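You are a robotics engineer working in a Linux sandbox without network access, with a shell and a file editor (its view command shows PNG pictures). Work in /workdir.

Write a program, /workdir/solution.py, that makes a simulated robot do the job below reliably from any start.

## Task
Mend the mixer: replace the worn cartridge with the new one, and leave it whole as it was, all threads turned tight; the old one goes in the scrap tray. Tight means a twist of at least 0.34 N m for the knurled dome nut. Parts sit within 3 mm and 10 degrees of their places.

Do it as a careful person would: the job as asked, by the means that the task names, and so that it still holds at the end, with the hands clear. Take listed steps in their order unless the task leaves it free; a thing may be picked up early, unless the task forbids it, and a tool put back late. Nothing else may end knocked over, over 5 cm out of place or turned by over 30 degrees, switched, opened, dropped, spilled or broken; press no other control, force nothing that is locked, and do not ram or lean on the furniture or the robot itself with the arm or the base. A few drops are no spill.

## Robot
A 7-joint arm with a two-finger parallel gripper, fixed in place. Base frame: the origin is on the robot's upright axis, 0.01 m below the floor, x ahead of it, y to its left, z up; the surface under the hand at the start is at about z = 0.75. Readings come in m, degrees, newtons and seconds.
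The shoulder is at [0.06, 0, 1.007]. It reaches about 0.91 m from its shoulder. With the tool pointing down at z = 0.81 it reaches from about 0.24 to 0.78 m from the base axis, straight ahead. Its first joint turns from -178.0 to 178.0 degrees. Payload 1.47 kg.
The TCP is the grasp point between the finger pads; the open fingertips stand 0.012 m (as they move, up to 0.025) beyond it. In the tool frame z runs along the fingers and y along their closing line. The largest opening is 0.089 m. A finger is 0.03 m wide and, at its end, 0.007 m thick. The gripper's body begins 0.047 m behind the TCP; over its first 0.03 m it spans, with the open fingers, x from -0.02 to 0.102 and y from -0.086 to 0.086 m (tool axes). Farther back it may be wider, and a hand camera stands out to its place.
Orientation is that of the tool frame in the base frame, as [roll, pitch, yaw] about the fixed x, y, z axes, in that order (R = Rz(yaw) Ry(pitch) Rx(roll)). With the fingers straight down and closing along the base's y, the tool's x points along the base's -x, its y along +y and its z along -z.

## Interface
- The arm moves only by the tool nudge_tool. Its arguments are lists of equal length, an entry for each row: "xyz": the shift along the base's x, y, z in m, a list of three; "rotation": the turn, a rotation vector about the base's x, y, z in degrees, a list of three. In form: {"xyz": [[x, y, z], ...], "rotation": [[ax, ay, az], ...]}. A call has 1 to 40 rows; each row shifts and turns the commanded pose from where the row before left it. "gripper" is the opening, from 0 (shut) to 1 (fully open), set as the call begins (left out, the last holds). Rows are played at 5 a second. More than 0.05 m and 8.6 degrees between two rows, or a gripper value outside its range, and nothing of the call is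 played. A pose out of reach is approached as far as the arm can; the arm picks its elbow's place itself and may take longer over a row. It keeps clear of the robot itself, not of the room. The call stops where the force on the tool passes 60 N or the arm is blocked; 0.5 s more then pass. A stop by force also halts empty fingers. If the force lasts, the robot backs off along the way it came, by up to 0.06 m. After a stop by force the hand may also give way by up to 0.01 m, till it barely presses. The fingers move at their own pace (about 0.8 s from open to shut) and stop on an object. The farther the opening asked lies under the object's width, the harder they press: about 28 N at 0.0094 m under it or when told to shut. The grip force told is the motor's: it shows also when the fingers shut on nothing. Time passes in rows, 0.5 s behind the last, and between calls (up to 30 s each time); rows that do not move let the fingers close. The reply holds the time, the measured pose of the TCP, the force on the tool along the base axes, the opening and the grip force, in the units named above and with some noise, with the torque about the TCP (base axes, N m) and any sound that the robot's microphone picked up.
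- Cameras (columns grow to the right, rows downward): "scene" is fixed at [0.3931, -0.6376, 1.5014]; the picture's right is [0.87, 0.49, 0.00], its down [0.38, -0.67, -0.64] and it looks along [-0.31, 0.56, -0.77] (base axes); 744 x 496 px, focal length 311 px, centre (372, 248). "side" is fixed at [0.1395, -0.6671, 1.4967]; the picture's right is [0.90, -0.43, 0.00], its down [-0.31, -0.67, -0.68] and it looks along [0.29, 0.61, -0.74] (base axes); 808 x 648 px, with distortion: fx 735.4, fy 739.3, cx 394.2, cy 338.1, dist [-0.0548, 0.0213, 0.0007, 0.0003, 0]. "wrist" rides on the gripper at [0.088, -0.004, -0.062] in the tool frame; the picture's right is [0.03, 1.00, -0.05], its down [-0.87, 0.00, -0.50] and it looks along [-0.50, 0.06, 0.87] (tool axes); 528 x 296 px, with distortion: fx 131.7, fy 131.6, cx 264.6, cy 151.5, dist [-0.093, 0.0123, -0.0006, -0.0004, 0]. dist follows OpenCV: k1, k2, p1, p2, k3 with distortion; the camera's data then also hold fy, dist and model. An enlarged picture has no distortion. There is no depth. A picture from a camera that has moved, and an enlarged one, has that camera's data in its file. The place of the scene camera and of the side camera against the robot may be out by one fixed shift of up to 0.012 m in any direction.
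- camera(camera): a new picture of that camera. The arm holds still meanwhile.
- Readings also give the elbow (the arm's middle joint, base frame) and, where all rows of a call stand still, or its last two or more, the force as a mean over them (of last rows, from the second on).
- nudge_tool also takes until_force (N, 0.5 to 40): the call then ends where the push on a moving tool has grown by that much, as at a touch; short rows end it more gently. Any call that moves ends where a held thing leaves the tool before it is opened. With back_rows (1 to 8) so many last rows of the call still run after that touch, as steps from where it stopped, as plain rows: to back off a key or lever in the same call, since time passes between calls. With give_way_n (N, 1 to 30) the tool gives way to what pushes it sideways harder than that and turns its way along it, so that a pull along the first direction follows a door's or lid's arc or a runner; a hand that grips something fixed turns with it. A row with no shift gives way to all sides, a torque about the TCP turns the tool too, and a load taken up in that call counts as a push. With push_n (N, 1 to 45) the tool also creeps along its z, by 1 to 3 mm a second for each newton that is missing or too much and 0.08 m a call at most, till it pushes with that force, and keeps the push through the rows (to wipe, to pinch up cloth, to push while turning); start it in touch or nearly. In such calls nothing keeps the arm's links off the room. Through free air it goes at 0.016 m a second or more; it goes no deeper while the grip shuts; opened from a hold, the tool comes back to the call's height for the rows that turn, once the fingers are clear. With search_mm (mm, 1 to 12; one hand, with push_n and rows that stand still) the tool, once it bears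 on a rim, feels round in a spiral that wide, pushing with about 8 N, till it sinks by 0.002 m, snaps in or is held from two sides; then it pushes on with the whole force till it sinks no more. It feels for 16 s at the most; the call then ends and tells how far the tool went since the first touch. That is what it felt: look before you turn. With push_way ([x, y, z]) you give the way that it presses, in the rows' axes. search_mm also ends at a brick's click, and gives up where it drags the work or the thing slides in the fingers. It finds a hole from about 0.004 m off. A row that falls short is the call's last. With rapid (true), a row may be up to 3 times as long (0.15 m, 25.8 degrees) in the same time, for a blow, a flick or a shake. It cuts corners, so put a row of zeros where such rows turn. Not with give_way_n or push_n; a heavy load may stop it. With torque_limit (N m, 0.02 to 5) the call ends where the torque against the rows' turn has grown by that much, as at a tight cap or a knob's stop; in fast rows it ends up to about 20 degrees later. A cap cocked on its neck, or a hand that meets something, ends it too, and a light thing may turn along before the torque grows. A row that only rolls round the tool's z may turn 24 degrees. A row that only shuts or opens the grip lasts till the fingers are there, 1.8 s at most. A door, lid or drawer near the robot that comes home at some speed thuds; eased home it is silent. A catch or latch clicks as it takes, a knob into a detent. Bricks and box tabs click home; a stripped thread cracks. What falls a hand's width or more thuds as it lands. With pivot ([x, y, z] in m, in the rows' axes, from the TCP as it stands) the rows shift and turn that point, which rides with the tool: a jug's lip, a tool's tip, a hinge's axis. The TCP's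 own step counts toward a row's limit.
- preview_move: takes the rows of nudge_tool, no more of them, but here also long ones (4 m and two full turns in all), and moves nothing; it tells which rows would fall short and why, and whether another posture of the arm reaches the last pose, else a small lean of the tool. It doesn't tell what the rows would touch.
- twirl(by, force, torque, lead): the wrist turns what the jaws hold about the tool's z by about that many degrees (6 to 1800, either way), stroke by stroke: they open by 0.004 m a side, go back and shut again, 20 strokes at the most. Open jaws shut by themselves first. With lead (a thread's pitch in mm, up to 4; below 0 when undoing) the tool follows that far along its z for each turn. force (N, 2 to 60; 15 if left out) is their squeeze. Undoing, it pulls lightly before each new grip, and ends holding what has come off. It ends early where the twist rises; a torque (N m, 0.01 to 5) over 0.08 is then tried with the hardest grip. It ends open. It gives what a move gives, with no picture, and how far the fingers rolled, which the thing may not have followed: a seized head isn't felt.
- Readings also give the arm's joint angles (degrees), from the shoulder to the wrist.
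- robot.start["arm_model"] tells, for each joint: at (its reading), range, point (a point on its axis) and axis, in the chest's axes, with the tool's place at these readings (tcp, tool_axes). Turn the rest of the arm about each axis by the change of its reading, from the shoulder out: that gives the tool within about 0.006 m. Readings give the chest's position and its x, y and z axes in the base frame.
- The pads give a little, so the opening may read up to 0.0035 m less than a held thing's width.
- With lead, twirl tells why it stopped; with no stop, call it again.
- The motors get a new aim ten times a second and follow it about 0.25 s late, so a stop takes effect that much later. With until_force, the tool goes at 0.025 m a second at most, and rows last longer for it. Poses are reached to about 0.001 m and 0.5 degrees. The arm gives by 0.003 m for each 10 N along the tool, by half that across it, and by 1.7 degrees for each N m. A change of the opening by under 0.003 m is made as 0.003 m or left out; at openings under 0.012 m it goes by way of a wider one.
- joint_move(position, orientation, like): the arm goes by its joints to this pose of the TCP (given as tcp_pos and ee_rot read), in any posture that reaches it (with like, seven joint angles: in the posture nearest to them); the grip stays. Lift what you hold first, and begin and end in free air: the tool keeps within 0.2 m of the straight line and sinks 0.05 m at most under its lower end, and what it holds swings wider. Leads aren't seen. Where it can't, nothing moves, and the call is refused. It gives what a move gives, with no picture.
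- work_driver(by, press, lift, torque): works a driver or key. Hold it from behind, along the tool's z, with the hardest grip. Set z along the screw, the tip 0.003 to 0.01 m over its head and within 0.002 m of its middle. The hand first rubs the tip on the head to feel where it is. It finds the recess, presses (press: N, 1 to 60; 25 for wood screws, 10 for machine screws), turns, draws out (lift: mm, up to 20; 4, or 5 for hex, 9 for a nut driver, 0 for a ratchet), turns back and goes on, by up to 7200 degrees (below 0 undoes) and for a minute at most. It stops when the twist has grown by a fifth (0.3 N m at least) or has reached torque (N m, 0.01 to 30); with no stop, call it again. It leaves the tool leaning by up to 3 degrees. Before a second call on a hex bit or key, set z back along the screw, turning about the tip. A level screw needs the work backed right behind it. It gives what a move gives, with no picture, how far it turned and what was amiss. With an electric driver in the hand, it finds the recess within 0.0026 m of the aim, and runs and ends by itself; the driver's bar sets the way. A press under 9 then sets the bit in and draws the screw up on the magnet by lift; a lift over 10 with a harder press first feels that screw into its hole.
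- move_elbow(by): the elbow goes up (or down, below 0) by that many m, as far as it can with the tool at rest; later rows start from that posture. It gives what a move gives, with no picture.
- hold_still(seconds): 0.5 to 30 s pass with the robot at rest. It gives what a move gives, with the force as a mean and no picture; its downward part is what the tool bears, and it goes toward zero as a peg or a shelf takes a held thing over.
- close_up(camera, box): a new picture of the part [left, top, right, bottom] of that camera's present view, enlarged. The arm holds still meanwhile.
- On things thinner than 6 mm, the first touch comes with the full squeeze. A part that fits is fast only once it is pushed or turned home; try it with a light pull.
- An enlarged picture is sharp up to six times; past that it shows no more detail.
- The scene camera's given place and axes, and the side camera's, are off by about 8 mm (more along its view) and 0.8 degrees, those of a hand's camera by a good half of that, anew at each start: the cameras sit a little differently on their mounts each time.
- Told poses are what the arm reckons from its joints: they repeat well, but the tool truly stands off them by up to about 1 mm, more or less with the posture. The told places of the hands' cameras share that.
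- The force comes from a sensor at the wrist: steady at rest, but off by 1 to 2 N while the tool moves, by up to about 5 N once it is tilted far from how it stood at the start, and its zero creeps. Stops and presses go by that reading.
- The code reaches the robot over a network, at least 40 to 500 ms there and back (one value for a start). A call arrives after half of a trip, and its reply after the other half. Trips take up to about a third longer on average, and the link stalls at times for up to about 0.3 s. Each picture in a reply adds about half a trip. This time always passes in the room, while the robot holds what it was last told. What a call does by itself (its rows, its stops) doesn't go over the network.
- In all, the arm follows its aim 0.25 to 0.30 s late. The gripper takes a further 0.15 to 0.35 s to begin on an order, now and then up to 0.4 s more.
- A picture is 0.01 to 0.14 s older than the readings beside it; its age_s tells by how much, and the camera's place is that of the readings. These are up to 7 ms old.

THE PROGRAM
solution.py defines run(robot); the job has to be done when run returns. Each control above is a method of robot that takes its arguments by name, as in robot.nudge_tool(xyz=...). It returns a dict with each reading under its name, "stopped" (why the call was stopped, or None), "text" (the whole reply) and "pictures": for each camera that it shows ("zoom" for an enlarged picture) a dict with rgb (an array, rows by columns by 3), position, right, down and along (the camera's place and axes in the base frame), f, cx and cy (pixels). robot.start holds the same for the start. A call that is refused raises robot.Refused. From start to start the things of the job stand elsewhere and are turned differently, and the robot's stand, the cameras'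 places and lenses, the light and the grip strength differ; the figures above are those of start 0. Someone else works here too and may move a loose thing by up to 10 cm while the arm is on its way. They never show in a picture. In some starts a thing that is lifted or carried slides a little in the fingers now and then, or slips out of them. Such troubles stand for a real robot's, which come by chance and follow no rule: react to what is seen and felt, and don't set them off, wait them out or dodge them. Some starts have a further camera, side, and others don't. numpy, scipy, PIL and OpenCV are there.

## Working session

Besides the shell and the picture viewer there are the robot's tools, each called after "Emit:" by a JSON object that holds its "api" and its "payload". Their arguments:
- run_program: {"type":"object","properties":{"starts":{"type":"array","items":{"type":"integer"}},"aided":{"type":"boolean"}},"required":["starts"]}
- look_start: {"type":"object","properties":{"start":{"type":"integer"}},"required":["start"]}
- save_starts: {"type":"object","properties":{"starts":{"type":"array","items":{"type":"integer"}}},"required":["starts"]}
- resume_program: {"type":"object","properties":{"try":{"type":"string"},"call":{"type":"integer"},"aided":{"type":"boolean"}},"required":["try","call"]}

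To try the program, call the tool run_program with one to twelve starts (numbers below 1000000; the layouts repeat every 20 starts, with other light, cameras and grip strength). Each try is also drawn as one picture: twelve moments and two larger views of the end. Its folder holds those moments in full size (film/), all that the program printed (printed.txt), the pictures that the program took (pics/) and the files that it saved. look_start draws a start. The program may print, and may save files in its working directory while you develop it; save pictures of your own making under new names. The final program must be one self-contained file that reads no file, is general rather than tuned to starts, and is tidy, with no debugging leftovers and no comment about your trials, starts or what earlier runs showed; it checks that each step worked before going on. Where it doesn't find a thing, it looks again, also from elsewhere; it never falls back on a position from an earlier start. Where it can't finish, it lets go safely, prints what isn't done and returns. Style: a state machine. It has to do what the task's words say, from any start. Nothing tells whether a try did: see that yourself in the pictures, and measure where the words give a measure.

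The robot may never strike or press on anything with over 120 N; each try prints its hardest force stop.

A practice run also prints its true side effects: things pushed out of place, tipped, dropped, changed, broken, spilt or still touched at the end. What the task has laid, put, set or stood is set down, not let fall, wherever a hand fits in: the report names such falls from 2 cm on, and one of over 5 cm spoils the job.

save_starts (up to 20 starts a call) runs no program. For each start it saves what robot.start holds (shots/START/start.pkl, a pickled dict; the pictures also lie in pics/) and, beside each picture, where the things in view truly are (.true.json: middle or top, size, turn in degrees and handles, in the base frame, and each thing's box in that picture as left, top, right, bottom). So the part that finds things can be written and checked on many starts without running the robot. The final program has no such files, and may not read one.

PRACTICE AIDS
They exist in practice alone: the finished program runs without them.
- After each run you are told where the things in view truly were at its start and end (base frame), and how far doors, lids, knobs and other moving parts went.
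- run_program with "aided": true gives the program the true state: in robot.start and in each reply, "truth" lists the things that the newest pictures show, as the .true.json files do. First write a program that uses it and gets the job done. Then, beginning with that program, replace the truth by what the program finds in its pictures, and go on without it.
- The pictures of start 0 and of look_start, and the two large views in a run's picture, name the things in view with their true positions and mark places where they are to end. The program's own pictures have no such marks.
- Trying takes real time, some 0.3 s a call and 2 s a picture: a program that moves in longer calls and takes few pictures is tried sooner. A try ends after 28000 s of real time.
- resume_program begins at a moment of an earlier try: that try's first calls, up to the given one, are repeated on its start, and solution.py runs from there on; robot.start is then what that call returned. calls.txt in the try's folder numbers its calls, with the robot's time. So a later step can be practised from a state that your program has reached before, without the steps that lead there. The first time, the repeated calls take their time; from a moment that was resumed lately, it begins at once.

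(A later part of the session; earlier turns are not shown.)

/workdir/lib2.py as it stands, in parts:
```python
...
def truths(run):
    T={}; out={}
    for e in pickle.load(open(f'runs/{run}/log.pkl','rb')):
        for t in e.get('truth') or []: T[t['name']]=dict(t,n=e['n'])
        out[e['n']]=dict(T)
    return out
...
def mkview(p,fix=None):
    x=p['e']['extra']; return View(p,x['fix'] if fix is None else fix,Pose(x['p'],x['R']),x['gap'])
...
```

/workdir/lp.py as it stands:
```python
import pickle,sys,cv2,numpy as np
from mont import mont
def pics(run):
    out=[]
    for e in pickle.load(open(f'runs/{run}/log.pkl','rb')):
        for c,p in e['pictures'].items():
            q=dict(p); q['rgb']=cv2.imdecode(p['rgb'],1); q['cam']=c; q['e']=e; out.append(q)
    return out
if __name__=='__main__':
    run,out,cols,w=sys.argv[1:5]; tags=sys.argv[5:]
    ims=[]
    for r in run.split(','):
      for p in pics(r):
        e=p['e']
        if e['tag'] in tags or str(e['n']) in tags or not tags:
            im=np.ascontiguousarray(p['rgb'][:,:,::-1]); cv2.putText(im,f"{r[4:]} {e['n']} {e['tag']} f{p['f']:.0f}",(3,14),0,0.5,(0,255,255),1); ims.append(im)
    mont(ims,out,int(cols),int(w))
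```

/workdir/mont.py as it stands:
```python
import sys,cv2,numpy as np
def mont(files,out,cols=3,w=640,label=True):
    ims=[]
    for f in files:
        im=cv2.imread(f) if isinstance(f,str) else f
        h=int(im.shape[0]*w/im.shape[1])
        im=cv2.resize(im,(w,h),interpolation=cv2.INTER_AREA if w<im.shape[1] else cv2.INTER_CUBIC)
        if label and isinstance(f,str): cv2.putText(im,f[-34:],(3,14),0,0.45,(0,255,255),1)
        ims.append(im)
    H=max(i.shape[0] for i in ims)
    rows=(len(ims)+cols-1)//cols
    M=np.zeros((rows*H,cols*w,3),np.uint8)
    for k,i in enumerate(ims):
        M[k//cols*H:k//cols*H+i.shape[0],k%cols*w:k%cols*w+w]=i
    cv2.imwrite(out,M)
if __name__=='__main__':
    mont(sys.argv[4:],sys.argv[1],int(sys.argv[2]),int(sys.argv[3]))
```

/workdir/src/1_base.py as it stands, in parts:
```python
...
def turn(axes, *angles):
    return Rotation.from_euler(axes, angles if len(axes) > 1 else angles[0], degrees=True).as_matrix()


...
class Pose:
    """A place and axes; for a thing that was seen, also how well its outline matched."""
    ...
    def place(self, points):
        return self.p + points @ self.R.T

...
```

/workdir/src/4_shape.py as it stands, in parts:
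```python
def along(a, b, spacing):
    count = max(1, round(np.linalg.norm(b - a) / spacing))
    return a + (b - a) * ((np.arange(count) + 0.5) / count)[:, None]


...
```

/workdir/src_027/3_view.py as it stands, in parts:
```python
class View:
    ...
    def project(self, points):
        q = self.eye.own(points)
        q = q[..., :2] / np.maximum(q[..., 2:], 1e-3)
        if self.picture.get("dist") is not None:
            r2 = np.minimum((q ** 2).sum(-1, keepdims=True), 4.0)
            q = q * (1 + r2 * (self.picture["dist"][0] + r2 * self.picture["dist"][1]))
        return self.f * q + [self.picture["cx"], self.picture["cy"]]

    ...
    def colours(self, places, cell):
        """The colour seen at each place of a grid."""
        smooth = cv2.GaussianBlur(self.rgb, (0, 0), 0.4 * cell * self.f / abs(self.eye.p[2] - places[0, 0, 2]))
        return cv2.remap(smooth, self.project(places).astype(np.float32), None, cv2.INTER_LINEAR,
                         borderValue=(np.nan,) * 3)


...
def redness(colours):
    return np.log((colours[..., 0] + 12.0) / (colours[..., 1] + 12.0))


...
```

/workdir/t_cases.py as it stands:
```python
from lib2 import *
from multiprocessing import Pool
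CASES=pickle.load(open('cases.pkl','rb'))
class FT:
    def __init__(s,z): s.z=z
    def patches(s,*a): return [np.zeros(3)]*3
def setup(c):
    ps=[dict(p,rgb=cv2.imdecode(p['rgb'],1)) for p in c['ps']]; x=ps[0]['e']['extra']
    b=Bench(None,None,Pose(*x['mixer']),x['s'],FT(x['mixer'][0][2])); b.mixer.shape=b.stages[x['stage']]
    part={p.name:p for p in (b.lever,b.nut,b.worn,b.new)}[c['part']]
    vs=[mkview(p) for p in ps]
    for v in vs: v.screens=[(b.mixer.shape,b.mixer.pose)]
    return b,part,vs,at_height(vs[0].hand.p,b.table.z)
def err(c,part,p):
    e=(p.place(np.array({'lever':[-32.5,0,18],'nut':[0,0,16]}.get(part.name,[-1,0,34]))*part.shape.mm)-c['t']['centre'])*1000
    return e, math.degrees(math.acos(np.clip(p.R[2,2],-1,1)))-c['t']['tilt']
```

Emit:
{"api": "run_program", "payload": {"starts": [21,22,25,27,28,30,33,36], "aided": true}}

```text
start 21: the program ran to its end; ended at 1200 s after 565 calls; force stops 0; side effects: none; picture: runs/029_start21/film.png
truly, at the start (base frame, m): mixer body middle [0.447, -0.091, 0.789], turned -68.0 degrees; new cartridge middle [0.408, 0.158, 0.78], turned -97.0 degrees; knurled dome nut middle [0.479, -0.078, 0.847], turned -121.0 degrees; mixer lever middle [0.447, -0.09, 0.884], turned -68.0 degrees; fct scrap top [0.424, -0.403, 0.744], turned -70.0 degrees; scrap tray middle [0.424, -0.403, 0.751], turned -70.0 degrees
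truly, at the end (base frame, m): mixer body middle [0.449, -0.09, 0.789], turned -67.0 degrees; new cartridge middle [0.479, -0.077, 0.847], turned -67.0 degrees; knurled dome nut middle [0.48, -0.077, 0.846], turned 91.0 degrees; mixer lever middle [0.45, -0.091, 0.884], turned -65.0 degrees; worn cartridge middle [0.418, -0.404, 0.764], turned 12.0 degrees; fct scrap top [0.424, -0.403, 0.744], turned -70.0 degrees; mixer leaflet middle [0.753, -0.044, 0.866], turned -81.0 degrees; white spares tray middle [0.435, 0.166, 0.746], turned -76.0 degrees; scrap tray middle [0.424, -0.403, 0.751], turned -70.0 degrees
Could not scrap the worn cartridge: TEST tipped worn cartridge.
Could not put the new cartridge in: TEST tipped new cartridge.
Could not start the nut: TEST tipped nut.
Could not check the nut is down: it is not on its seat.
The nut is tightened to 0.67 N m.
The mixer is mended, and the worn cartridge lies in the scrap tray.
calls 565 wall 1171

start 22: the program ran to its end; ended at 5742 s after 1600 calls; force stops 0; side effects: fct worn on the floor; picture: runs/029_start22/film.png
truly, at the start (base frame, m): mixer body middle [0.441, 0.184, 0.783], turned -44.0 degrees; new cartridge middle [0.357, 0.388, 0.775], turned 101.0 degrees; knurled dome nut middle [0.464, 0.208, 0.839], turned -44.0 degrees; mixer lever middle [0.441, 0.184, 0.876], turned -44.0 degrees; fct scrap top [0.636, -0.151, 0.74], turned -62.0 degrees; scrap tray middle [0.636, -0.151, 0.746], turned -62.0 degrees
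truly, at the end (base frame, m): mixer body middle [0.441, 0.184, 0.783], turned -44.0 degrees; new cartridge middle [0.357, 0.388, 0.775], turned 101.0 degrees; knurled dome nut middle [0.63, 0.163, 0.752], turned 88.0 degrees; mixer lever middle [0.603, 0.026, 0.754], turned -80.0 degrees; worn cartridge middle [0.333, -0.76, 0.015], turned -108.0 degrees; fct scrap top [0.636, -0.151, 0.74], turned -62.0 degrees
Could not scrap the worn cartridge: TEST tipped worn cartridge.
Could not pull the worn cartridge: the worn cartridge is nowhere to be seen.
Could not pull the worn cartridge: the worn cartridge is nowhere to be seen.
Could not pull the worn cartridge: the worn cartridge is nowhere to be seen.
Could not pull the worn cartridge: the worn cartridge is nowhere to be seen.
Could not pull the worn cartridge: the worn cartridge is nowhere to be seen.
Could not pull the worn cartridge: the worn cartridge is nowhere to be seen.
Could not pull the worn cartridge: the worn cartridge is nowhere to be seen.
Could not pull the worn cartridge: the worn cartridge is nowhere to be seen.
Not done: pull the worn cartridge.
Not done: scrap the worn cartridge.
Not done: put the new cartridge in.
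Not done: start the nut.
Not done: screw the nut down.
Not done: check the nut is down.
Not done: tighten the nut.
Not done: straighten the mixer.
Not done: put the lever on.
Not done: inspect the mixer.
calls 1600 wall 5213

start 25: the program ran to its end; ended at 1873 s after 647 calls; force stops 0; side effects: none; picture: runs/029_start25/film.png
truly, at the start (base frame, m): mixer body middle [0.427, 0.122, 0.79], turned -61.0 degrees; new cartridge middle [0.366, 0.319, 0.782], turned -49.0 degrees; knurled dome nut middle [0.455, 0.137, 0.846], turned -109.0 degrees; mixer lever middle [0.427, 0.122, 0.88], turned -61.0 degrees; fct scrap top [0.668, -0.223, 0.749], turned -90.0 degrees; white spares tray middle [0.394, 0.326, 0.75], turned -31.0 degrees; mixer leaflet middle [0.763, 0.2, 0.87], turned -59.0 degrees
truly, at the end (base frame, m): mixer body middle [0.424, 0.123, 0.79], turned -60.0 degrees; new cartridge middle [0.451, 0.138, 0.846], turned -59.0 degrees; knurled dome nut middle [0.452, 0.139, 0.844], turned -92.0 degrees; mixer lever middle [0.425, 0.124, 0.88], turned -60.0 degrees; worn cartridge middle [0.666, -0.223, 0.767], turned -80.0 degrees; fct scrap top [0.668, -0.223, 0.749], turned -90.0 degrees; white spares tray middle [0.394, 0.326, 0.75], turned -31.0 degrees; mixer leaflet middle [0.763, 0.2, 0.87], turned -59.0 degrees
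Could not lay the lever aside: it slipped out of the fingers.
Could not scrap the worn cartridge: TEST tipped worn cartridge.
Could not put the new cartridge in: TEST tipped new cartridge.
Could not put the new cartridge in: it slipped out of the fingers.
Could not start the nut: TEST tipped nut.
Could not check the nut is down: it is not on its seat.
The nut is tightened to 0.48 N m.
The mixer is mended, and the worn cartridge lies in the scrap tray.
calls 647 wall 1717

start 27: the program ran to its end; ended at 736 s after 318 calls; force stops 0; side effects: none; picture: runs/029_start27/film.png
truly, at the start (base frame, m): mixer body middle [0.38, 0.341, 0.784], turned -7.0 degrees; new cartridge middle [0.136, 0.438, 0.775], turned -80.0 degrees; knurled dome nut middle [0.384, 0.376, 0.843], turned -7.0 degrees; mixer lever middle [0.38, 0.342, 0.882], turned -7.0 degrees; fct scrap top [0.507, 0.185, 0.739], turned -26.0 degrees; mixer leaflet middle [0.487, 0.629, 0.867], turned -31.0 degrees; white spares tray middle [0.151, 0.451, 0.741], turned -21.0 degrees
truly, at the end (base frame, m): mixer body middle [0.38, 0.341, 0.784], turned -8.0 degrees; new cartridge middle [0.136, 0.438, 0.775], turned -80.0 degrees; knurled dome nut middle [0.294, 0.525, 0.752], turned 6.0 degrees; mixer lever middle [0.588, 0.349, 0.754], turned -94.0 degrees; worn cartridge middle [0.503, 0.304, 0.753], turned 14.0 degrees; fct scrap top [0.508, 0.185, 0.739], turned -26.0 degrees; scrap tray middle [0.508, 0.185, 0.745], turned -26.0 degrees; mixer leaflet middle [0.487, 0.629, 0.867], turned -31.0 degrees; white spares tray middle [0.151, 0.451, 0.741], turned -21.0 degrees
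Could not scrap the worn cartridge: TEST tipped worn cartridge.
Could not pull the worn cartridge: something is in the way of the fingers.
Could not pull the worn cartridge: something is in the way of the fingers.
Could not pull the worn cartridge: something is in the way of the fingers.
Could not pull the worn cartridge: something is in the way of the fingers.
Could not pull the worn cartridge: something is in the way of the fingers.
Could not pull the worn cartridge: something is in the way of the fingers.
Could not pull the worn cartridge: something is in the way of the fingers.
Could not pull the worn cartridge: something is in the way of the fingers.
Not done: pull the worn cartridge.
Not done: scrap the worn cartridge.
Not done: put the new cartridge in.
Not done: start the nut.
Not done: screw the nut down.
Not done: check the nut is down.
Not done: tighten the nut.
Not done: straighten the mixer.
Not done: put the lever on.
Not done: inspect the mixer.
calls 318 wall 730

start 28: the program ran to its end; ended at 1288 s after 536 calls; force stops 0; side effects: none; picture: runs/029_start28/film.png
truly, at the start (base frame, m): mixer body middle [0.518, 0.089, 0.787], turned -41.0 degrees; new cartridge middle [0.38, 0.305, 0.779], turned 66.0 degrees; knurled dome nut middle [0.538, 0.112, 0.839], turned 121.0 degrees; mixer lever middle [0.518, 0.089, 0.873], turned -41.0 degrees; fct scrap top [0.677, -0.094, 0.747], turned -71.0 degrees; scrap tray middle [0.677, -0.094, 0.754], turned -71.0 degrees
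truly, at the end (base frame, m): mixer body middle [0.518, 0.09, 0.787], turned -42.0 degrees; new cartridge middle [0.537, 0.112, 0.84], turned -41.0 degrees; knurled dome nut middle [0.538, 0.113, 0.839], turned 87.0 degrees; mixer lever middle [0.518, 0.09, 0.873], turned -41.0 degrees; worn cartridge middle [0.678, -0.095, 0.779], turned -8.0 degrees; fct scrap top [0.678, -0.094, 0.747], turned -71.0 degrees; scrap tray middle [0.678, -0.094, 0.754], turned -71.0 degrees; mixer leaflet middle [0.739, 0.371, 0.867], turned -48.0 degrees; white spares tray middle [0.379, 0.333, 0.749], turned -2.0 degrees
Could not scrap the worn cartridge: TEST tipped worn cartridge.
Could not put the new cartridge in: TEST tipped new cartridge.
Could not start the nut: TEST tipped nut.
Could not check the nut is down: it is not on its seat.
The nut is tightened to 0.62 N m.
The mixer is mended, and the worn cartridge lies in the scrap tray.
calls 536 wall 1272

start 30: the program ran to its end; ended at 1357 s after 656 calls; force stops 0; side effects: none; picture: runs/029_start30/film.png
truly, at the start (base frame, m): mixer body middle [0.473, -0.267, 0.782], turned -96.0 degrees; new cartridge middle [0.444, 0.025, 0.772], turned 0.0 degrees; knurled dome nut middle [0.508, -0.271, 0.84], turned -96.0 degrees; mixer lever middle [0.473, -0.268, 0.879], turned -96.0 degrees; fct scrap top [0.446, -0.478, 0.737], turned -98.0 degrees; scrap tray middle [0.446, -0.478, 0.744], turned -98.0 degrees; mixer leaflet middle [0.733, -0.199, 0.857], turned -95.0 degrees
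truly, at the end (base frame, m): mixer body middle [0.473, -0.266, 0.782], turned -96.0 degrees; new cartridge middle [0.507, -0.27, 0.842], turned -97.0 degrees; knurled dome nut middle [0.508, -0.27, 0.84], turned 42.0 degrees; mixer lever middle [0.474, -0.266, 0.879], turned -96.0 degrees; worn cartridge middle [0.447, -0.475, 0.757], turned 9.0 degrees; fct scrap top [0.446, -0.478, 0.737], turned -98.0 degrees; mixer leaflet middle [0.733, -0.199, 0.857], turned -95.0 degrees; scrap tray middle [0.446, -0.478, 0.744], turned -98.0 degrees; white spares tray middle [0.471, 0.04, 0.738], turned -82.0 degrees
Could not scrap the worn cartridge: TEST tipped worn cartridge.
Could not put the new cartridge in: out of reach, approached as far as the arm can.
Could not put the new cartridge in: the new cartridge does not go on.
Could not start the nut: TEST tipped nut.
Could not check the nut is down: it is not on its seat.
Could not start the nut: the nut has moved.
Could not check the nut is down: it is not on its seat.
The nut is tightened to 0.61 N m.
The mixer is mended, and the worn cartridge lies in the scrap tray.
calls 656 wall 1313

start 33: the program ran to its end; ended at 1596 s after 629 calls; force stops 0; side effects: none; picture: runs/029_start33/film.png
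truly, at the start (base frame, m): mixer body middle [0.45, 0.308, 0.789], turned -33.0 degrees; new cartridge middle [0.159, 0.509, 0.78], turned -86.0 degrees; knurled dome nut middle [0.468, 0.336, 0.845], turned -33.0 degrees; mixer lever middle [0.45, 0.308, 0.882], turned -33.0 degrees; fct scrap top [0.64, 0.161, 0.745], turned -21.0 degrees; scrap tray middle [0.64, 0.161, 0.753], turned -21.0 degrees
truly, at the end (base frame, m): mixer body middle [0.449, 0.308, 0.789], turned -35.0 degrees; new cartridge middle [0.468, 0.334, 0.846], turned -35.0 degrees; knurled dome nut middle [0.468, 0.335, 0.845], turned -63.0 degrees; mixer lever middle [0.449, 0.308, 0.882], turned -36.0 degrees; worn cartridge middle [0.638, 0.16, 0.765], turned 76.0 degrees; fct scrap top [0.64, 0.161, 0.745], turned -21.0 degrees; mixer leaflet middle [0.64, 0.604, 0.873], turned -38.0 degrees; scrap tray middle [0.64, 0.161, 0.753], turned -21.0 degrees
Could not lay the nut aside: it slipped out of the fingers.
Could not check the nut is off: it is still on the mixer.
Could not scrap the worn cartridge: TEST tipped worn cartridge.
Could not put the new cartridge in: TEST tipped new cartridge.
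Could not put the new cartridge in: something is in the way of the fingers.
Could not put the new cartridge in: something is in the way of the fingers.
Could not start the nut: TEST tipped nut.
Could not check the nut is down: it is not on its seat.
Could not start the nut: there is no table under the hand.
Could not check the nut is down: it is not on its seat.
The nut is tightened to 0.57 N m.
The mixer is mended, and the worn cartridge lies in the scrap tray.
calls 629 wall 1529

start 36: the program ran to its end; ended at 1518 s after 624 calls; force stops 0; side effects: none; picture: runs/029_start36/film.png
truly, at the start (base frame, m): mixer body middle [0.594, 0.204, 0.787], turned -21.0 degrees; new cartridge middle [0.359, 0.403, 0.778], turned 126.0 degrees; knurled dome nut middle [0.606, 0.235, 0.842], turned 25.0 degrees; mixer lever middle [0.594, 0.204, 0.878], turned -21.0 degrees; fct scrap top [0.668, -0.059, 0.744], turned -103.0 degrees; white spares tray middle [0.35, 0.419, 0.746], turned -23.0 degrees
truly, at the end (base frame, m): mixer body middle [0.594, 0.206, 0.787], turned -21.0 degrees; new cartridge middle [0.605, 0.235, 0.843], turned -21.0 degrees; knurled dome nut middle [0.606, 0.236, 0.842], turned 172.0 degrees; mixer lever middle [0.594, 0.206, 0.878], turned -21.0 degrees; worn cartridge middle [0.669, -0.059, 0.763], turned 85.0 degrees; fct scrap top [0.668, -0.059, 0.744], turned -103.0 degrees; mixer leaflet middle [0.76, 0.374, 0.867], turned -59.0 degrees; scrap tray middle [0.668, -0.059, 0.75], turned -103.0 degrees; white spares tray middle [0.35, 0.419, 0.746], turned -23.0 degrees
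Could not scrap the worn cartridge: TEST tipped worn cartridge.
Could not put the new cartridge in: TEST tipped new cartridge.
Could not start the nut: TEST tipped nut.
Could not check the nut is down: it is not on its seat.
Could not start the nut: out of reach, approached as far as the arm can.
Could not check the nut is down: it is not on its seat.
Could not start the nut: the nut has moved.
Could not check the nut is down: it is not on its seat.
The nut is tightened to 0.54 N m.
The mixer is mended, and the worn cartridge lies in the scrap tray.
calls 624 wall 1455
```

```bash
cd /workdir && cp -r src src_029; grep -n "TEST" -A22 runs/029_start27/trace.txt | cut -c1-190 | head -50; echo; grep "!!" -B6 runs/029_start30/trace.txt | cut -c1-190 | sed -n 8,70p
```

```text
73: 202   !! scrap_worn: TEST tipped worn cartridge gap 0.0396 F [-0.  -0.1  1.1  0.   0.   0. ]
74- 202 recover 
75- 204 pull_worn 
76- 204   find worn cartridge
77- 213       examine = True first 0.47 worn cartridge m0.41 at [493.9 338.5 754.8] h14.4 tilt90 ERR [-1.1 -0.7  2.4] yaw-90 truetilt90
78- 213     choose = 9 of 16 w 71 merit -0.005 clear -0.006 r 0.54 lean 0 off -21
79- 218       feel = True p[509.2 305.9 768.8] w-21 lean0.1 F[-0.3  0.3  1.4] T[-0.02 -0.   -0.02] gap88.7
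80- 218     !! approach: something is in the way of the fingers gap 0.0887 F [-0.3  0.3  1.4 -0.  -0.  -0. ]
81- 218 recover 
82- 220 pull_worn 
83- 220   find worn cartridge
84- 227       examine = True first 0.47 worn cartridge m0.41 at [494.  338.6 754.2] h14.2 tilt90 ERR [-1.1 -0.6  1.9] yaw-90 truetilt90
85- 227     choose = 0 of 16 w 37 merit -0.013 clear -0.005 r 0.54 lean 28 off -112
86- 232       feel = True p[502.9 308.5 773.8] w-112 lean27.9 F[0.6 0.  0.6] T[ 0.01  0.02 -0.01] gap51.7
87- 232     !! approach: something is in the way of the fingers gap 0.0517 F [ 0.6  0.   0.6  0.   0.  -0. ]
88- 232 recover 
89- 234 pull_worn 
90- 234   find worn cartridge
91- 241       examine = True first 0.47 worn cartridge m0.39 at [494.1 338.7 754.7] h14.2 tilt90 ERR [-1.  -0.5  2.4] yaw-90 truetilt90
92- 241     choose = 3 of 16 w 37 merit -0.000 clear -0.011 r 0.54 lean 0 off 68
93- 246       feel = True p[499.4 318.3 779.5] w67 lean0.2 F[-0.3 -0.2  0.8] T[-0.02  0.    0.01] gap51.7
94- 246     !! approach: something is in the way of the fingers gap 0.0517 F [-0.3 -0.2  0.8 -0.   0.   0. ]
95- 246 recover 

--
 247       examine = True first 0.57 new cartridge m0.49 at [443.9  26.5 736.7] h90.0 tilt0 ERR [-0.1  0.4  0.7] yaw-0 truetilt0
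 247     choose = 0 of 4 w 10 merit -0.003 clear 0.044 r 0.38 lean 0 off 86
 252       feel = False p[443.9  26.1 812. ] w86 lean0.2 F[-0.2  0.2  0.4] T[ 0.03 -0.02  0.  ] gap24.4
 252     approach = new cartridge m0.52 d[0.  0.1 0. ] p[443.9  26.1 812. ] w86 lean0.2 F[-0.2  0.2  0.4] T[ 0.03 -0.02  0.  ] gap24.4
 254     pull = True p[444.7  25.4 814.6] w86 lean0.2 F[-0.2  0.2 -0.4] T[0.02 0.01 0.  ] gap9.6
 254   fit new cartridge 0.017
 256     !! fit: out of reach, approached as far as the arm can gap 0.0096 F [ 0.1 -0.7 -1.3  0.1 -0.   0.1]
--
 339       feel = True p[ 508.8 -273.3  905.2] w-65 lean0.3 F[-0.1  0.2  1. ] T[-0.01  0.    0.  ] gap9.6
 340       check_hold = True slide 5.4 new cartridge m0.20 at [ 509.4 -273.1  824.6] h-6.6 tilt0 ERR [-1.8 -1.2 -5.5] yaw179 truetilt0
 343       feel = True p[ 505.7 -267.4  905.9] w-65 lean0.3 F[-0.2 -0.   0.8] T[-0.03  0.03  0.  ] gap9.6
 344       check_hold = True slide 6.4 new cartridge m0.29 at [ 506.3 -267.2  824.3] h-6.6 tilt0 ERR [-1.9 -0.3 -6.8] yaw179 truetilt0
 347       feel = True p[ 509.9 -272.1  904.9] w-65 lean0.4 F[-0.2 -0.   0.9] T[ 0.04  0.01 -0.01] gap9.6
 348       check_hold = True slide 5.2 new cartridge m0.28 at [ 510.5 -271.8  824.4] h-6.6 tilt0 ERR [-1.7 -0.9 -5.6] yaw179 truetilt0
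 349     !! fit: the new cartridge does not go on gap 0.0096 F [ 0.  -0.   0.1  0.   0.  -0. ]
--
 404     choose = 6 of 33 w 55 merit -0.004 clear 0.026 r 0.56 lean 0 off 116
 409       feel = False p[613.7  60.  756.5] w116 lean0.1 F[-0.4 -0.2  0.3] T[0.04 0.   0.01] gap69.9
 409     approach = nut m0.53 d[-0.3 -0.5  0. ] p[613.7  60.  756.5] w116 lean0.1 F[-0.4 -0.2  0.3] T[0.04 0.   0.01] gap69.9
 411     pull = True p[614.7  60.  760.4] w116 lean0.1 F[-0.4 -0.  -1.2] T[0.   0.02 0.  ] gap54.8
 411   fit nut 0.0065
 415       feel = False p[608.7  55.2 780.9] w21 lean55.4 F[-0.2  0.   0.3] T[-0.02  0.01 -0.02] gap54.8
 416     !! fit: TEST tipped nut gap 0.0851 F [-0.2 -0.   1.3  0.   0.  -0. ]
 416 recover 
 418 check_down 
 418     find nut
 425         examine = True first 0.56 nut m0.59 at [569.2  36.2 765.9] h8.3 tilt179 ERR [-45.  -21.8 -28. ] yaw33 truetilt56
 425     locate = inf
 425   !! check_down: it is not on its seat gap 0.0888 F [-0.1  0.6  2.3 -0.1  0.   0. ]
--
 467       choose = 2 of 540 w 61 merit 0.057 clear 0.015 r 0.55 lean 62 off -61
 471       feel = True p[605.2  69.7 765.4] w-61 lean62.3 F[-0.   0.2  1.6] T[-0.03 -0.04  0.01] gap54.4
 473     = p[577.9 105.8 788.4] w-66 lean62.3 F[-0.2  0.2  1.6] T[-0.05 -0.03 -0.03] gap77.0
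 473   find nut
 480       examine = True first 0.58 nut m0.57 at [604.   75.  732.2] h0.9 tilt0 ERR [0.  0.  0.1] yaw122 truetilt0
 480     choose = 16 of 33 w 55 merit -0.002 clear 0.028 r 0.55 lean 0 off -47
 484     !! approach: the nut has moved gap 0.0696 F [-0.2  0.6  2.7  0.   0.  -0.2]
 484 recover 
 486 check_down 
 486     find nut
 494         examine = True first 0.56 nut m0.54 at [682.5  59.3 732.3] h7.2 tilt0 ERR [-0.5  0.3  0.3] yaw128 truetilt0
 494     locate = inf
 494   !! check_down: it is not on its seat gap 0.0847 F [-0.4  0.7  2.6  0.   0.  -0.2]
```

```bash
cd /workdir && for s in 33 36; do echo == $s; grep "!! [a-z_]*: [^T]" -B5 runs/029_start$s/trace.txt | cut -c1-190 | tail -28; done; for s in 21 25 27 28 30 33 36; do grep -A5 "find_spares" runs/029_start$s/trace.txt | grep "= \[" | cut -c1-100; done
```

```text
== 33
--
 323   find new cartridge
 332       examine = True first 0.56 new cartridge m0.58 at [676.1 335.8 741.7] h-172.9 tilt0 ERR [ 0.1 -0.   0.4] yaw1 truetilt0
 332     choose = 7 of 19 w 0 merit -0.065 clear 0.030 r 0.73 lean 20 off -24
 332   rake new cartridge
 336       feel = True p[705.8 338.1 781.9] w-24 lean19.9 F[-0.2 -0.4  0.3] T[0.05 0.02 0.01] gap15.3
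 336     !! rake: something is in the way of the fingers gap 0.0153 F [-0.2 -0.4  0.3  0.   0.   0. ]
--
 399 recover 
 401 check_down 
 401     find nut
 408         examine = True first 0.56 nut m0.56 at [256.1 351.2 773.4] h7.9 tilt180 ERR [0.  0.1 0.1] yaw-155 truetilt180
 408     locate = inf
 408   !! check_down: it is not on its seat gap 0.0888 F [ 0.2  1.   0.7 -0.1  0.  -0.1]
--
 421     approach = nut m0.53 d[-0.3 -0.4  0. ] p[250.9 349.6 771.9] w135 lean27.6 F[-0.2 -0.1  0.4] T[-0.02 -0.01 -0.  ] gap67.5
 423     pull = True p[251.1 350.8 774.6] w134 lean28.1 F[-0.4 -0.  -0.9] T[-0.01 -0.03 -0.01] gap52.8
 423   lay 
 423       choose = 22 of 540 w 60 merit 0.117 clear 0.028 r 0.45 lean 62 off -0
 427       feel = False p[280.1 397.  816.4] w0 lean62.2 F[-0.1 -0.1  0.1] T[ 0.02 -0.01  0.01] gap52.8
 427     !! lay: there is no table under the hand gap 0.0528 F [-0.1 -0.1  0.1  0.  -0.   0. ]
--
 434     = p[627.4 366.5 796.7] w-64 lean61.9 F[-0.2 -0.1  1.5] T[-0.02 -0.04 -0.01] gap75.3
 434 check_down 
 434     find nut
 441         examine = True first 0.30 nut m0.28 at [661.7 342.  766.4] h-125.6 tilt90 ERR [ 0.6  1.4 -1.7] yaw-95 truetilt90
 441     locate = inf
 441   !! check_down: it is not on its seat gap 0.0747 F [ 0.2  0.9  0.5 -0.1 -0.  -0.1]
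== 36
 377   !! check_down: it is not on its seat gap 0.0888 F [-1.9 -0.   1.6 -0.  -0.1 -0.1]
--
 390       feel = False p[418.4 221.8 769.8] w-110 lean27.9 F[-0.3 -0.1  0.1] T[ 0.02  0.   -0.02] gap66.9
 390     approach = nut m0.50 d[-0.5  0.5  0. ] p[418.4 221.8 769.8] w-110 lean27.9 F[-0.3 -0.1  0.1] T[ 0.02  0.   -0.02] gap66.9
 392     pull = True p[419.4 222.8 773.3] w-110 lean27.9 F[-0.3 -0.1 -1.6] T[ 0.02 -0.01 -0.01] gap52.1
 392   lay 
 392       choose = 4 of 540 w 59 merit 0.132 clear 0.027 r 0.47 lean 62 off -0
 396       !! feel: out of reach, approached as far as the arm can gap 0.0521 F [-0.2  0.   0.6 -0.   0.  -0. ]
--
 403 check_down 
 403     find nut
 404       unfold 
 411         examine = True first 0.61 nut m0.50 at [424.6 289.3 765.9] h-89.5 tilt91 ERR [ 1.2 -0.8 -0.3] yaw53 truetilt90
 411     locate = inf
 411   !! check_down: it is not on its seat gap 0.0745 F [-2.1 -0.7  1.3  0.  -0.2 -0. ]
--
 432     = p[397.8 259.4 787.8] w1 lean61.8 F[-0.1 -0.2  1.7] T[ 0.05 -0.02  0.02] gap73.9
 432   find nut
 433     unfold 
 440       examine = True first 0.59 nut m0.62 at [434.9 291.1 739.4] h-1.6 tilt0 ERR [ 0.9  0.1 -0.6] yaw114 truetilt0
 440     choose = 2 of 33 w 52 merit -0.000 clear 0.030 r 0.47 lean 0 off 1
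 444     !! approach: the nut has moved gap 0.0672 F [-2.2 -0.2  1.5 -0.  -0.2 -0.1]
 444 recover 
 446 check_down 
 446     find nut
 453         examine = True first 0.57 nut m0.63 at [368.7 277.1 739.8] h5.8 tilt0 ERR [ 0.7  0.1 -0.1] yaw120 truetilt0
 453     locate = inf
 453   !! check_down: it is not on its seat gap 0.082 F [-2.3 -0.3  1.8 -0.  -0.1 -0.1]
  47     = [0.435 0.164 0.747] [0.435, 0.166, 0.746]
  51     find_tray = [ 0.424 -0.402  0.741] [0.424, -0.403, 0.744]
  47     = [0.395 0.325 0.751] [0.394, 0.326, 0.75]
  49     find_tray = [ 0.666 -0.223  0.745] [0.668, -0.223, 0.749]
  47     = [0.15  0.451 0.742] [0.151, 0.451, 0.741]
  49     find_tray = [0.506 0.185 0.736] [0.507, 0.185, 0.739]
  45     = [0.377 0.332 0.749] [0.379, 0.333, 0.749]
  47     find_tray = [ 0.676 -0.094  0.743] [0.677, -0.094, 0.747]
  49     = [0.471 0.041 0.739] [0.471, 0.04, 0.738]
  51     find_tray = [ 0.445 -0.476  0.733] [0.446, -0.478, 0.737]
  47     = [0.173 0.523 0.748] [0.173, 0.522, 0.748]
  49     find_tray = [0.638 0.16  0.742] [0.64, 0.161, 0.745]
  47     = [0.352 0.42  0.746] [0.35, 0.419, 0.746]
  49     find_tray = [ 0.668 -0.06   0.74 ] [0.668, -0.059, 0.744]
```

```bash
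cd /workdir && sed -n '/^ 254   fit/,/^ 290/p' runs/029_start30/trace.txt | cut -c1-190 | head -24; grep -h "examine = True.*new cartridge" runs/02[5-9]_*/trace.txt | grep -v "yaw-\?[0-9] " | cut -c1-170; grep -h "examine = True.*new cartridge" runs/02[5-9]_*/trace.txt | wc -l; cat mkcases.py t_c3.py
```

```text
 254   fit new cartridge 0.017
 256     !! fit: out of reach, approached as far as the arm can gap 0.0096 F [ 0.1 -0.7 -1.3  0.1 -0.   0.1]
 256 recover 
 256   unfold 
 257   lay 
 257       choose = 4 of 540 w 17 merit 0.033 clear 0.040 r 0.40 lean 0 off -0
 260       feel = True p[447.7 -90.6 808.2] w0 lean0.1 F[-0.2 -0.2  1.4] T[ 0.04 -0.03  0.  ] gap9.6
 262     = p[446.7 -90.5 858.1] w0 lean0.1 F[-0.5  0.1  1. ] T[ 0.   -0.03  0.  ] gap31.4
 262 insert_new 
 262   find new cartridge
 271       examine = True first 0.61 new cartridge m0.60 at [446.  -89.7 733. ] h166.9 tilt0 ERR [ 2.   0.1 -0. ] yaw180 truetilt0
 271     choose = 3 of 19 w 10 merit -0.012 clear 0.052 r 0.40 lean 0 off 90
 276       feel = False p[446.3 -89.9 807.7] w90 lean0.0 F[-0.2  0.1  0.3] T[0.04 0.01 0.  ] gap25.2
 276     approach = new cartridge m0.62 d[ 0. -0.  0.] p[446.3 -89.9 807.7] w90 lean0.0 F[-0.2  0.1  0.3] T[0.04 0.01 0.  ] gap25.2
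 278     pull = True p[447.5 -89.7 811.3] w90 lean0.0 F[-0.3 -0.  -0.6] T[ 0.04  0.01 -0.01] gap9.6
 278   fit new cartridge 0.017
 281       find_mixer = mixer m0.43 at [ 508.3 -270.1  732.7] h-6.6 tilt0 ERR [ 0.1  0.9 -0.2] yaw-1 truetilt0
 283       feel = True p[ 508.4 -270.1  905. ] w-65 lean0.3 F[-0.1 -0.1  1.1] T[ 0.   -0.02  0.01] gap9.6
 284       check_hold = True slide -2.0 new cartridge m0.36 at [ 509.  -269.9  831.7] h-6.6 tilt0 ERR [-2.2  0.   1.7] yaw179 truetilt0
 287       feel = True p[ 509.2 -270.2  905. ] w-65 lean0.3 F[-0.  -0.3  0.8] T[-0.01 -0.01 -0.01] gap9.6
 288       check_hold = True slide -1.9 new cartridge m0.40 at [ 509.9 -270.   831.6] h-6.6 tilt0 ERR [-2.3 -0.1  1.6] yaw179 truetilt0
 291       feel = True p[ 505.8 -269.6  906.2] w-65 lean0.4 F[0.1 0.2 1.2] T[-0.01  0.    0.  ] gap9.6
 292       check_hold = True slide 5.8 new cartridge m0.30 at [ 506.4 -269.3  825.2] h-6.6 tilt0 ERR [-1.8 -0.4 -5.9] yaw179 truetilt0
 295       feel = True p[ 509.5 -268.8  906. ] w-66 lean0.4 F[-0.2  0.1  1.1] T[ 0.01 -0.01  0.  ] gap9.6
 263       examine = True first 0.63 new cartridge m0.47 at [399.4  34.  759.1] h-171.3 tilt88 ERR [1.1 1.  0. ] yaw-90 truetilt90
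 271       examine = True first 0.62 new cartridge m0.54 at [364.9 361.3 757. ] h-165.9 tilt90 ERR [ 0.3 -1.  -0.1] yaw90 truetilt90
 293       examine = True first 0.63 new cartridge m0.53 at [461.  367.9 753.2] h-110.1 tilt91 ERR [ 0.8 -0.1 -0.5] yaw90 truetilt90
 315       examine = True first 0.62 new cartridge m0.53 at [463.  368.6 753. ] h-110.1 tilt92 ERR [ 0.8 -0.6 -1.2] yaw91 truetilt90
 337       examine = True first 0.62 new cartridge m0.54 at [462.7 368.4 753.1] h-110.1 tilt92 ERR [ 0.5 -0.7 -1.3] yaw91 truetilt90
 359       examine = True first 0.62 new cartridge m0.54 at [462.  368.5 753.1] h-110.1 tilt92 ERR [ 0.7 -0.7 -1.1] yaw91 truetilt90
 381       examine = True first 0.61 new cartridge m0.53 at [462.1 369.  753.2] h-110.2 tilt91 ERR [ 0.9 -0.2 -0.8] yaw91 truetilt90
 403       examine = True first 0.58 new cartridge m0.50 at [463.9 373.1 753.7] h-109.6 tilt92 ERR [ 0.7 -0.  -0.7] yaw90 truetilt90
 425       examine = True first 0.51 new cartridge m0.46 at [465.1 378.2 753.1] h71.1 tilt91 ERR [ 0.3 -1.6  0.1] yaw-89 truetilt90
 447       examine = True first 0.58 new cartridge m0.48 at [462.3 369.1 753.4] h70.1 tilt91 ERR [ 0.5 -1.7  0.8] yaw-90 truetilt90
 469       examine = True first 0.57 new cartridge m0.48 at [462.7 369.4 753.3] h71.1 tilt91 ERR [-0.1 -1.5  0.2] yaw-88 truetilt90
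 491       examine = True first 0.56 new cartridge m0.48 at [462.3 370.2 753.5] h70.8 tilt91 ERR [ 0.5 -1.8  0.4] yaw-88 truetilt90
 513       examine = True first 0.55 new cartridge m0.46 at [462.7 370.  753.3] h70.9 tilt92 ERR [ 0.8 -2.   0.1] yaw-88 truetilt90
 535       examine = True first 0.51 new cartridge m0.46 at [462.7 370.2 753.8] h71.2 tilt92 ERR [-0.1 -1.6  0.6] yaw-89 truetilt90
 557       examine = True first 0.56 new cartridge m0.47 at [462.6 370.5 752.8] h69.8 tilt90 ERR [ 0.8 -1.3  0.4] yaw-89 truetilt90
 579       examine = True first 0.51 new cartridge m0.47 at [462.4 370.2 753.1] h70.5 tilt91 ERR [-0.4 -1.5  0.5] yaw-89 truetilt90
 601       examine = True first 0.57 new cartridge m0.47 at [462.4 370.3 753.3] h70.2 tilt91 ERR [ 0.6 -1.6  0.6] yaw-90 truetilt90
 623       examine = True first 0.57 new cartridge m0.48 at [462.9 369.9 753. ] h70.0 tilt91 ERR [ 0.1 -1.9  0.4] yaw-90 truetilt90
 645       examine = True first 0.57 new cartridge m0.47 at [462.3 370.1 753.4] h69.9 tilt90 ERR [ 0.5 -1.7  0.9] yaw-89 truetilt90
 667       examine = True first 0.55 new cartridge m0.46 at [462.4 369.8 753. ] h70.0 tilt91 ERR [ 0.5 -2.   0.4] yaw-89 truetilt90
 685       examine = True first 0.56 new cartridge m0.53 at [449.1 321.5 753.9] h51.4 tilt91 ERR [0.7 0.2 0.2] yaw-91 truetilt90
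 699       examine = True first 0.60 new cartridge m0.54 at [449.2 321.5 753.7] h51.4 tilt91 ERR [ 0.7  0.3 -0.1] yaw-91 truetilt90
 713       examine = True first 0.62 new cartridge m0.54 at [449.  321.4 753.9] h51.6 tilt90 ERR [0.6 0.2 0.4] yaw-90 truetilt90
 251       examine = True first 0.58 new cartridge m0.46 at [388.7 246.  760.8] h55.2 tilt89 ERR [-0.2  0.5 -0.4] yaw-90 truetilt90
 268       examine = True first 0.60 new cartridge m0.38 at [273.2 341.2 753.3] h-74.6 tilt87 ERR [-1.9  0.7 -0.1] yaw-90 truetilt90
 259       examine = True first 0.65 new cartridge m0.54 at [352.1 370.8 759.3] h-21.7 tilt91 ERR [-0.6 -1.  -0.5] yaw-91 truetilt90
 273       examine = True first 0.64 new cartridge m0.52 at [352.  371.  759.2] h-21.7 tilt91 ERR [-0.6 -0.8 -0.3] yaw-91 truetilt90
 287       examine = True first 0.64 new cartridge m0.52 at [352.1 370.7 758.9] h-21.7 tilt91 ERR [-0.6 -1.1 -0.9] yaw-91 truetilt90
 302       examine = True first 0.64 new cartridge m0.53 at [352.1 370.8 759.4] h-21.7 tilt91 ERR [-0.5 -1.  -0.3] yaw-91 truetilt90
 317       examine = True first 0.63 new cartridge m0.54 at [351.3 370.6 759.1] h-21.5 tilt91 ERR [-0.2 -0.3 -0.5] yaw-91 truetilt90
 331       examine = True first 0.63 new cartridge m0.53 at [351.4 370.5 758.9] h-21.6 tilt91 ERR [-0.2 -0.3 -0.8] yaw-91 truetilt90
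 260       examine = True first 0.64 new cartridge m0.54 at [465.9 375.2 756.9] h23.8 tilt90 ERR [ 0.  -1.3  0.6] yaw-90 truetilt90
 282       examine = True first 0.62 new cartridge m0.53 at [289.1 245.8 764.3] h-120.5 tilt92 ERR [-0.2  0.6  0.4] yaw-90 truetilt90
 309       examine = True first 0.58 new cartridge m0.46 at [592.2  38.1 761.9] h70.1 tilt90 ERR [-0.6 -0.4 -0.2] yaw-90 truetilt90
 331       examine = True first 0.59 new cartridge m0.52 at [540.  320.5 761.3] h-178.9 tilt90 ERR [-0.5 -0.9 -0.1] yaw90 truetilt90
 271       examine = True first 0.61 new cartridge m0.60 at [446.  -89.7 733. ] h166.9 tilt0 ERR [ 2.   0.1 -0. ] yaw180 truetilt0
 295       examine = True first 0.65 new cartridge m0.51 at [266.1 362.7 758.5] h79.4 tilt91 ERR [-1.1 -0.1  0.4] yaw89 truetilt90
 267       examine = True first 0.60 new cartridge m0.58 at [505.4 369.5 758.1] h142.9 tilt90 ERR [ 0.6 -0.3  0.6] yaw90 truetilt90
 289       examine = True first 0.59 new cartridge m0.49 at [440.3 533.2 758. ] h-99.8 tilt92 ERR [2.1 0.1 0.3] yaw88 truetilt90
102
from lib2 import *
import re
cases=[]
for d in sorted(glob.glob('runs/02*'))+sorted(glob.glob('runs/03*')):
    run=d[5:]
    if not os.path.exists(d+'/trace.txt') or not os.path.exists(d+'/log.pkl'): continue
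    P=pics(run); T=truths(run); L={p['e']['n']:p for p in P}
    for line in open(d+'/trace.txt'):
        m=re.match(r'\s*(\d+)\s+examine = True.*? (lever|nut|new cartridge|worn cartridge) m(\S+).*ERR (\[.*\]).*truetilt(\d+)',line)
        if not m: continue
        n=int(m[1]); ex=[k for k in L if k<=n and L[k]['e']['tag']=='examine'][-2:]; f=[k for k in L if k<n and L[k]['e']['tag']=='find'][-1]
        name={'lever':'mixer lever','nut':'knurled dome nut'}.get(m[2],m[2])
        ps=[]
        for k in [f]+ex:
            p=dict(L[k]); p['rgb']=cv2.imencode('.png',p['rgb'])[1]; p['e']=dict(extra=p['e']['extra'],n=k); ps.append(p)
        cases.append(dict(run=run,n=n,part=m[2],t=T[n][name],ps=ps,old=(float(m[3]),m[4])))
pickle.dump(cases,open('cases.pkl','wb'))
print(len(cases))
for c in cases:
    if c['t']['tilt']>10 or c['old'][0]<.38: print(c['run'],c['n'],c['part'],c['t']['tilt'],c['old'])
from t_cases import *
def job(c):
    b,part,vs,place=setup(c); sh=part.shape; t0=time.time()
    S=list(b.sightings(part,vs[0],place)); t1=time.time()
    k=[i for i,p in enumerate(S) if apart(p.place(sh.middle),np.array(c['t']['centre']))<.02]
    out=f"{c['run']} {c['n']} {c['part'][:5]} {c['t']['tilt']} old{c['old'][0]} rank{k} {[round(float(p.match),2) for p in S]} {t1-t0:.0f}s"
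    if not k: return out+' NONE'
    ok=b.examine(part,vs,S[k[0]])
    if not ok: return out+' REJECT'
    e,t=err(c,part,part.pose)
    return out+f" | m{part.pose.match:.2f} {e.round(1)} {t:.0f} yaw{wrap(part.pose.heading-c['t']['yaw']-90):.0f} {time.time()-t1:.0f}s"+(' BAD' if np.abs(e).max()>2.6 or abs(t)>3 else '')
if __name__=='__main__':
    cs=[c for i,c in enumerate(CASES) if c['t']['tilt']>10 or c['old'][0]<.38 or i%int(sys.argv[1])==0]
    with Pool(2) as p:
        for o in p.imap(job,cs): print(o,flush=True)
```

```bash
cd /workdir && cat > t_rib.py <<'E'
from lib2 import *
import re
cases=[]
for d in sorted(glob.glob('runs/02[5-9]*')):
    run=d[5:]
    if not os.path.exists(d+'/trace.txt') or not os.path.exists(d+'/log.pkl') or run=='029_start22': continue
    P=pics(run); T=truths(run); L={p['e']['n']:p for p in P}
    for line in open(d+'/trace.txt'):
        m=re.match(r'\s*(\d+)\s+examine = True.*? new cartridge m(\S+) at \[(.*?)\] h(\S+) tilt0.*yaw(\S+) truetilt0',line)
        if not m: continue
        n=int(m[1]); ks=[k for k in L if k<=n][-3:]
        ps=[dict(L[k],e=dict(extra=L[k]['e']['extra'],n=k)) for k in ks]
        cases.append(dict(run=run,n=n,p=np.array(m[3].split(),float)/1000,h=float(m[4])-90*round(float(m[5])/90),ps=ps))
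pickle.dump(cases,open('ribs.pkl','wb')); print(len(cases))
E
python3 t_rib.py; cat > t_rib2.py <<'E'
from lib2 import *
C=pickle.load(open('ribs.pkl','rb')); rows=[]
for c in C:
    views=[mkview(p) for p in c['ps']]; mm=c['ps'][0]['e']['extra']['s']/1000
    rib = along(np.array([-18.9, 0, 16]), np.array([-18.9, 0, 33]), 2)[None] * mm
    trials=[Pose(c['p'],turn('z',c['h']+a)) for a in (0,90,180,270)]
    red = redness(np.array([[view.colours(trial.place(rib), 0.001) for view in views] for trial in trials]))
    s=np.nansum(np.exp(2*red),(1,2,3)); rows.append((s[0]/s[1:].max(),c['run'],c['n'],s,c,views,trials,rib))
rows.sort(key=lambda r:r[0]); ims=[]
for r in rows[:10]: print(r[:4])
for r in rows[:3]:
    for v in r[5]:
        im=cv2.resize(np.ascontiguousarray(v.picture['rgb'][:,:,::-1]),None,fx=1,fy=1)
        for t,col in zip(r[6],[(0,255,0),(255,0,255),(0,255,255),(255,0,255)]):
            for q in v.project(t.place(r[7][0])): cv2.circle(im,tuple(int(round(a)) for a in q),1,col,-1)
        ims.append(im)
mont(ims,'m.png',3,528)
E
python3 t_rib2.py
```

```text
63
(np.float32(0.7950427), '029_start30', 271, array([28.05, 29.54, 35.28, 27.  ], dtype=float32))
(np.float32(1.031992), '029_start28', 275, array([28.16, 24.17, 27.28, 20.93], dtype=float32))
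(np.float32(1.1028985), '025_start25', 45, array([22.99, 20.63, 20.84, 17.14], dtype=float32))
(np.float32(1.1102415), '029_start25', 45, array([23.46, 21.13, 20.74, 17.22], dtype=float32))
(np.float32(1.1118652), '025_start25', 195, array([23.27, 19.38, 20.93, 19.12], dtype=float32))
(np.float32(1.1189295), '029_start25', 258, array([23.31, 20.69, 20.83, 17.23], dtype=float32))
(np.float32(1.1302365), '027_start25', 45, array([23.56, 20.28, 20.84, 17.78], dtype=float32))
(np.float32(1.1307151), '027_start25', 228, array([23.64, 20.58, 20.9 , 17.35], dtype=float32))
(np.float32(1.411232), '025_start21', 214, array([35.31, 24.13, 25.02, 21.62], dtype=float32))
(np.float32(1.4252383), '027_start21', 240, array([35.44, 24.36, 24.87, 21.55], dtype=float32))
```

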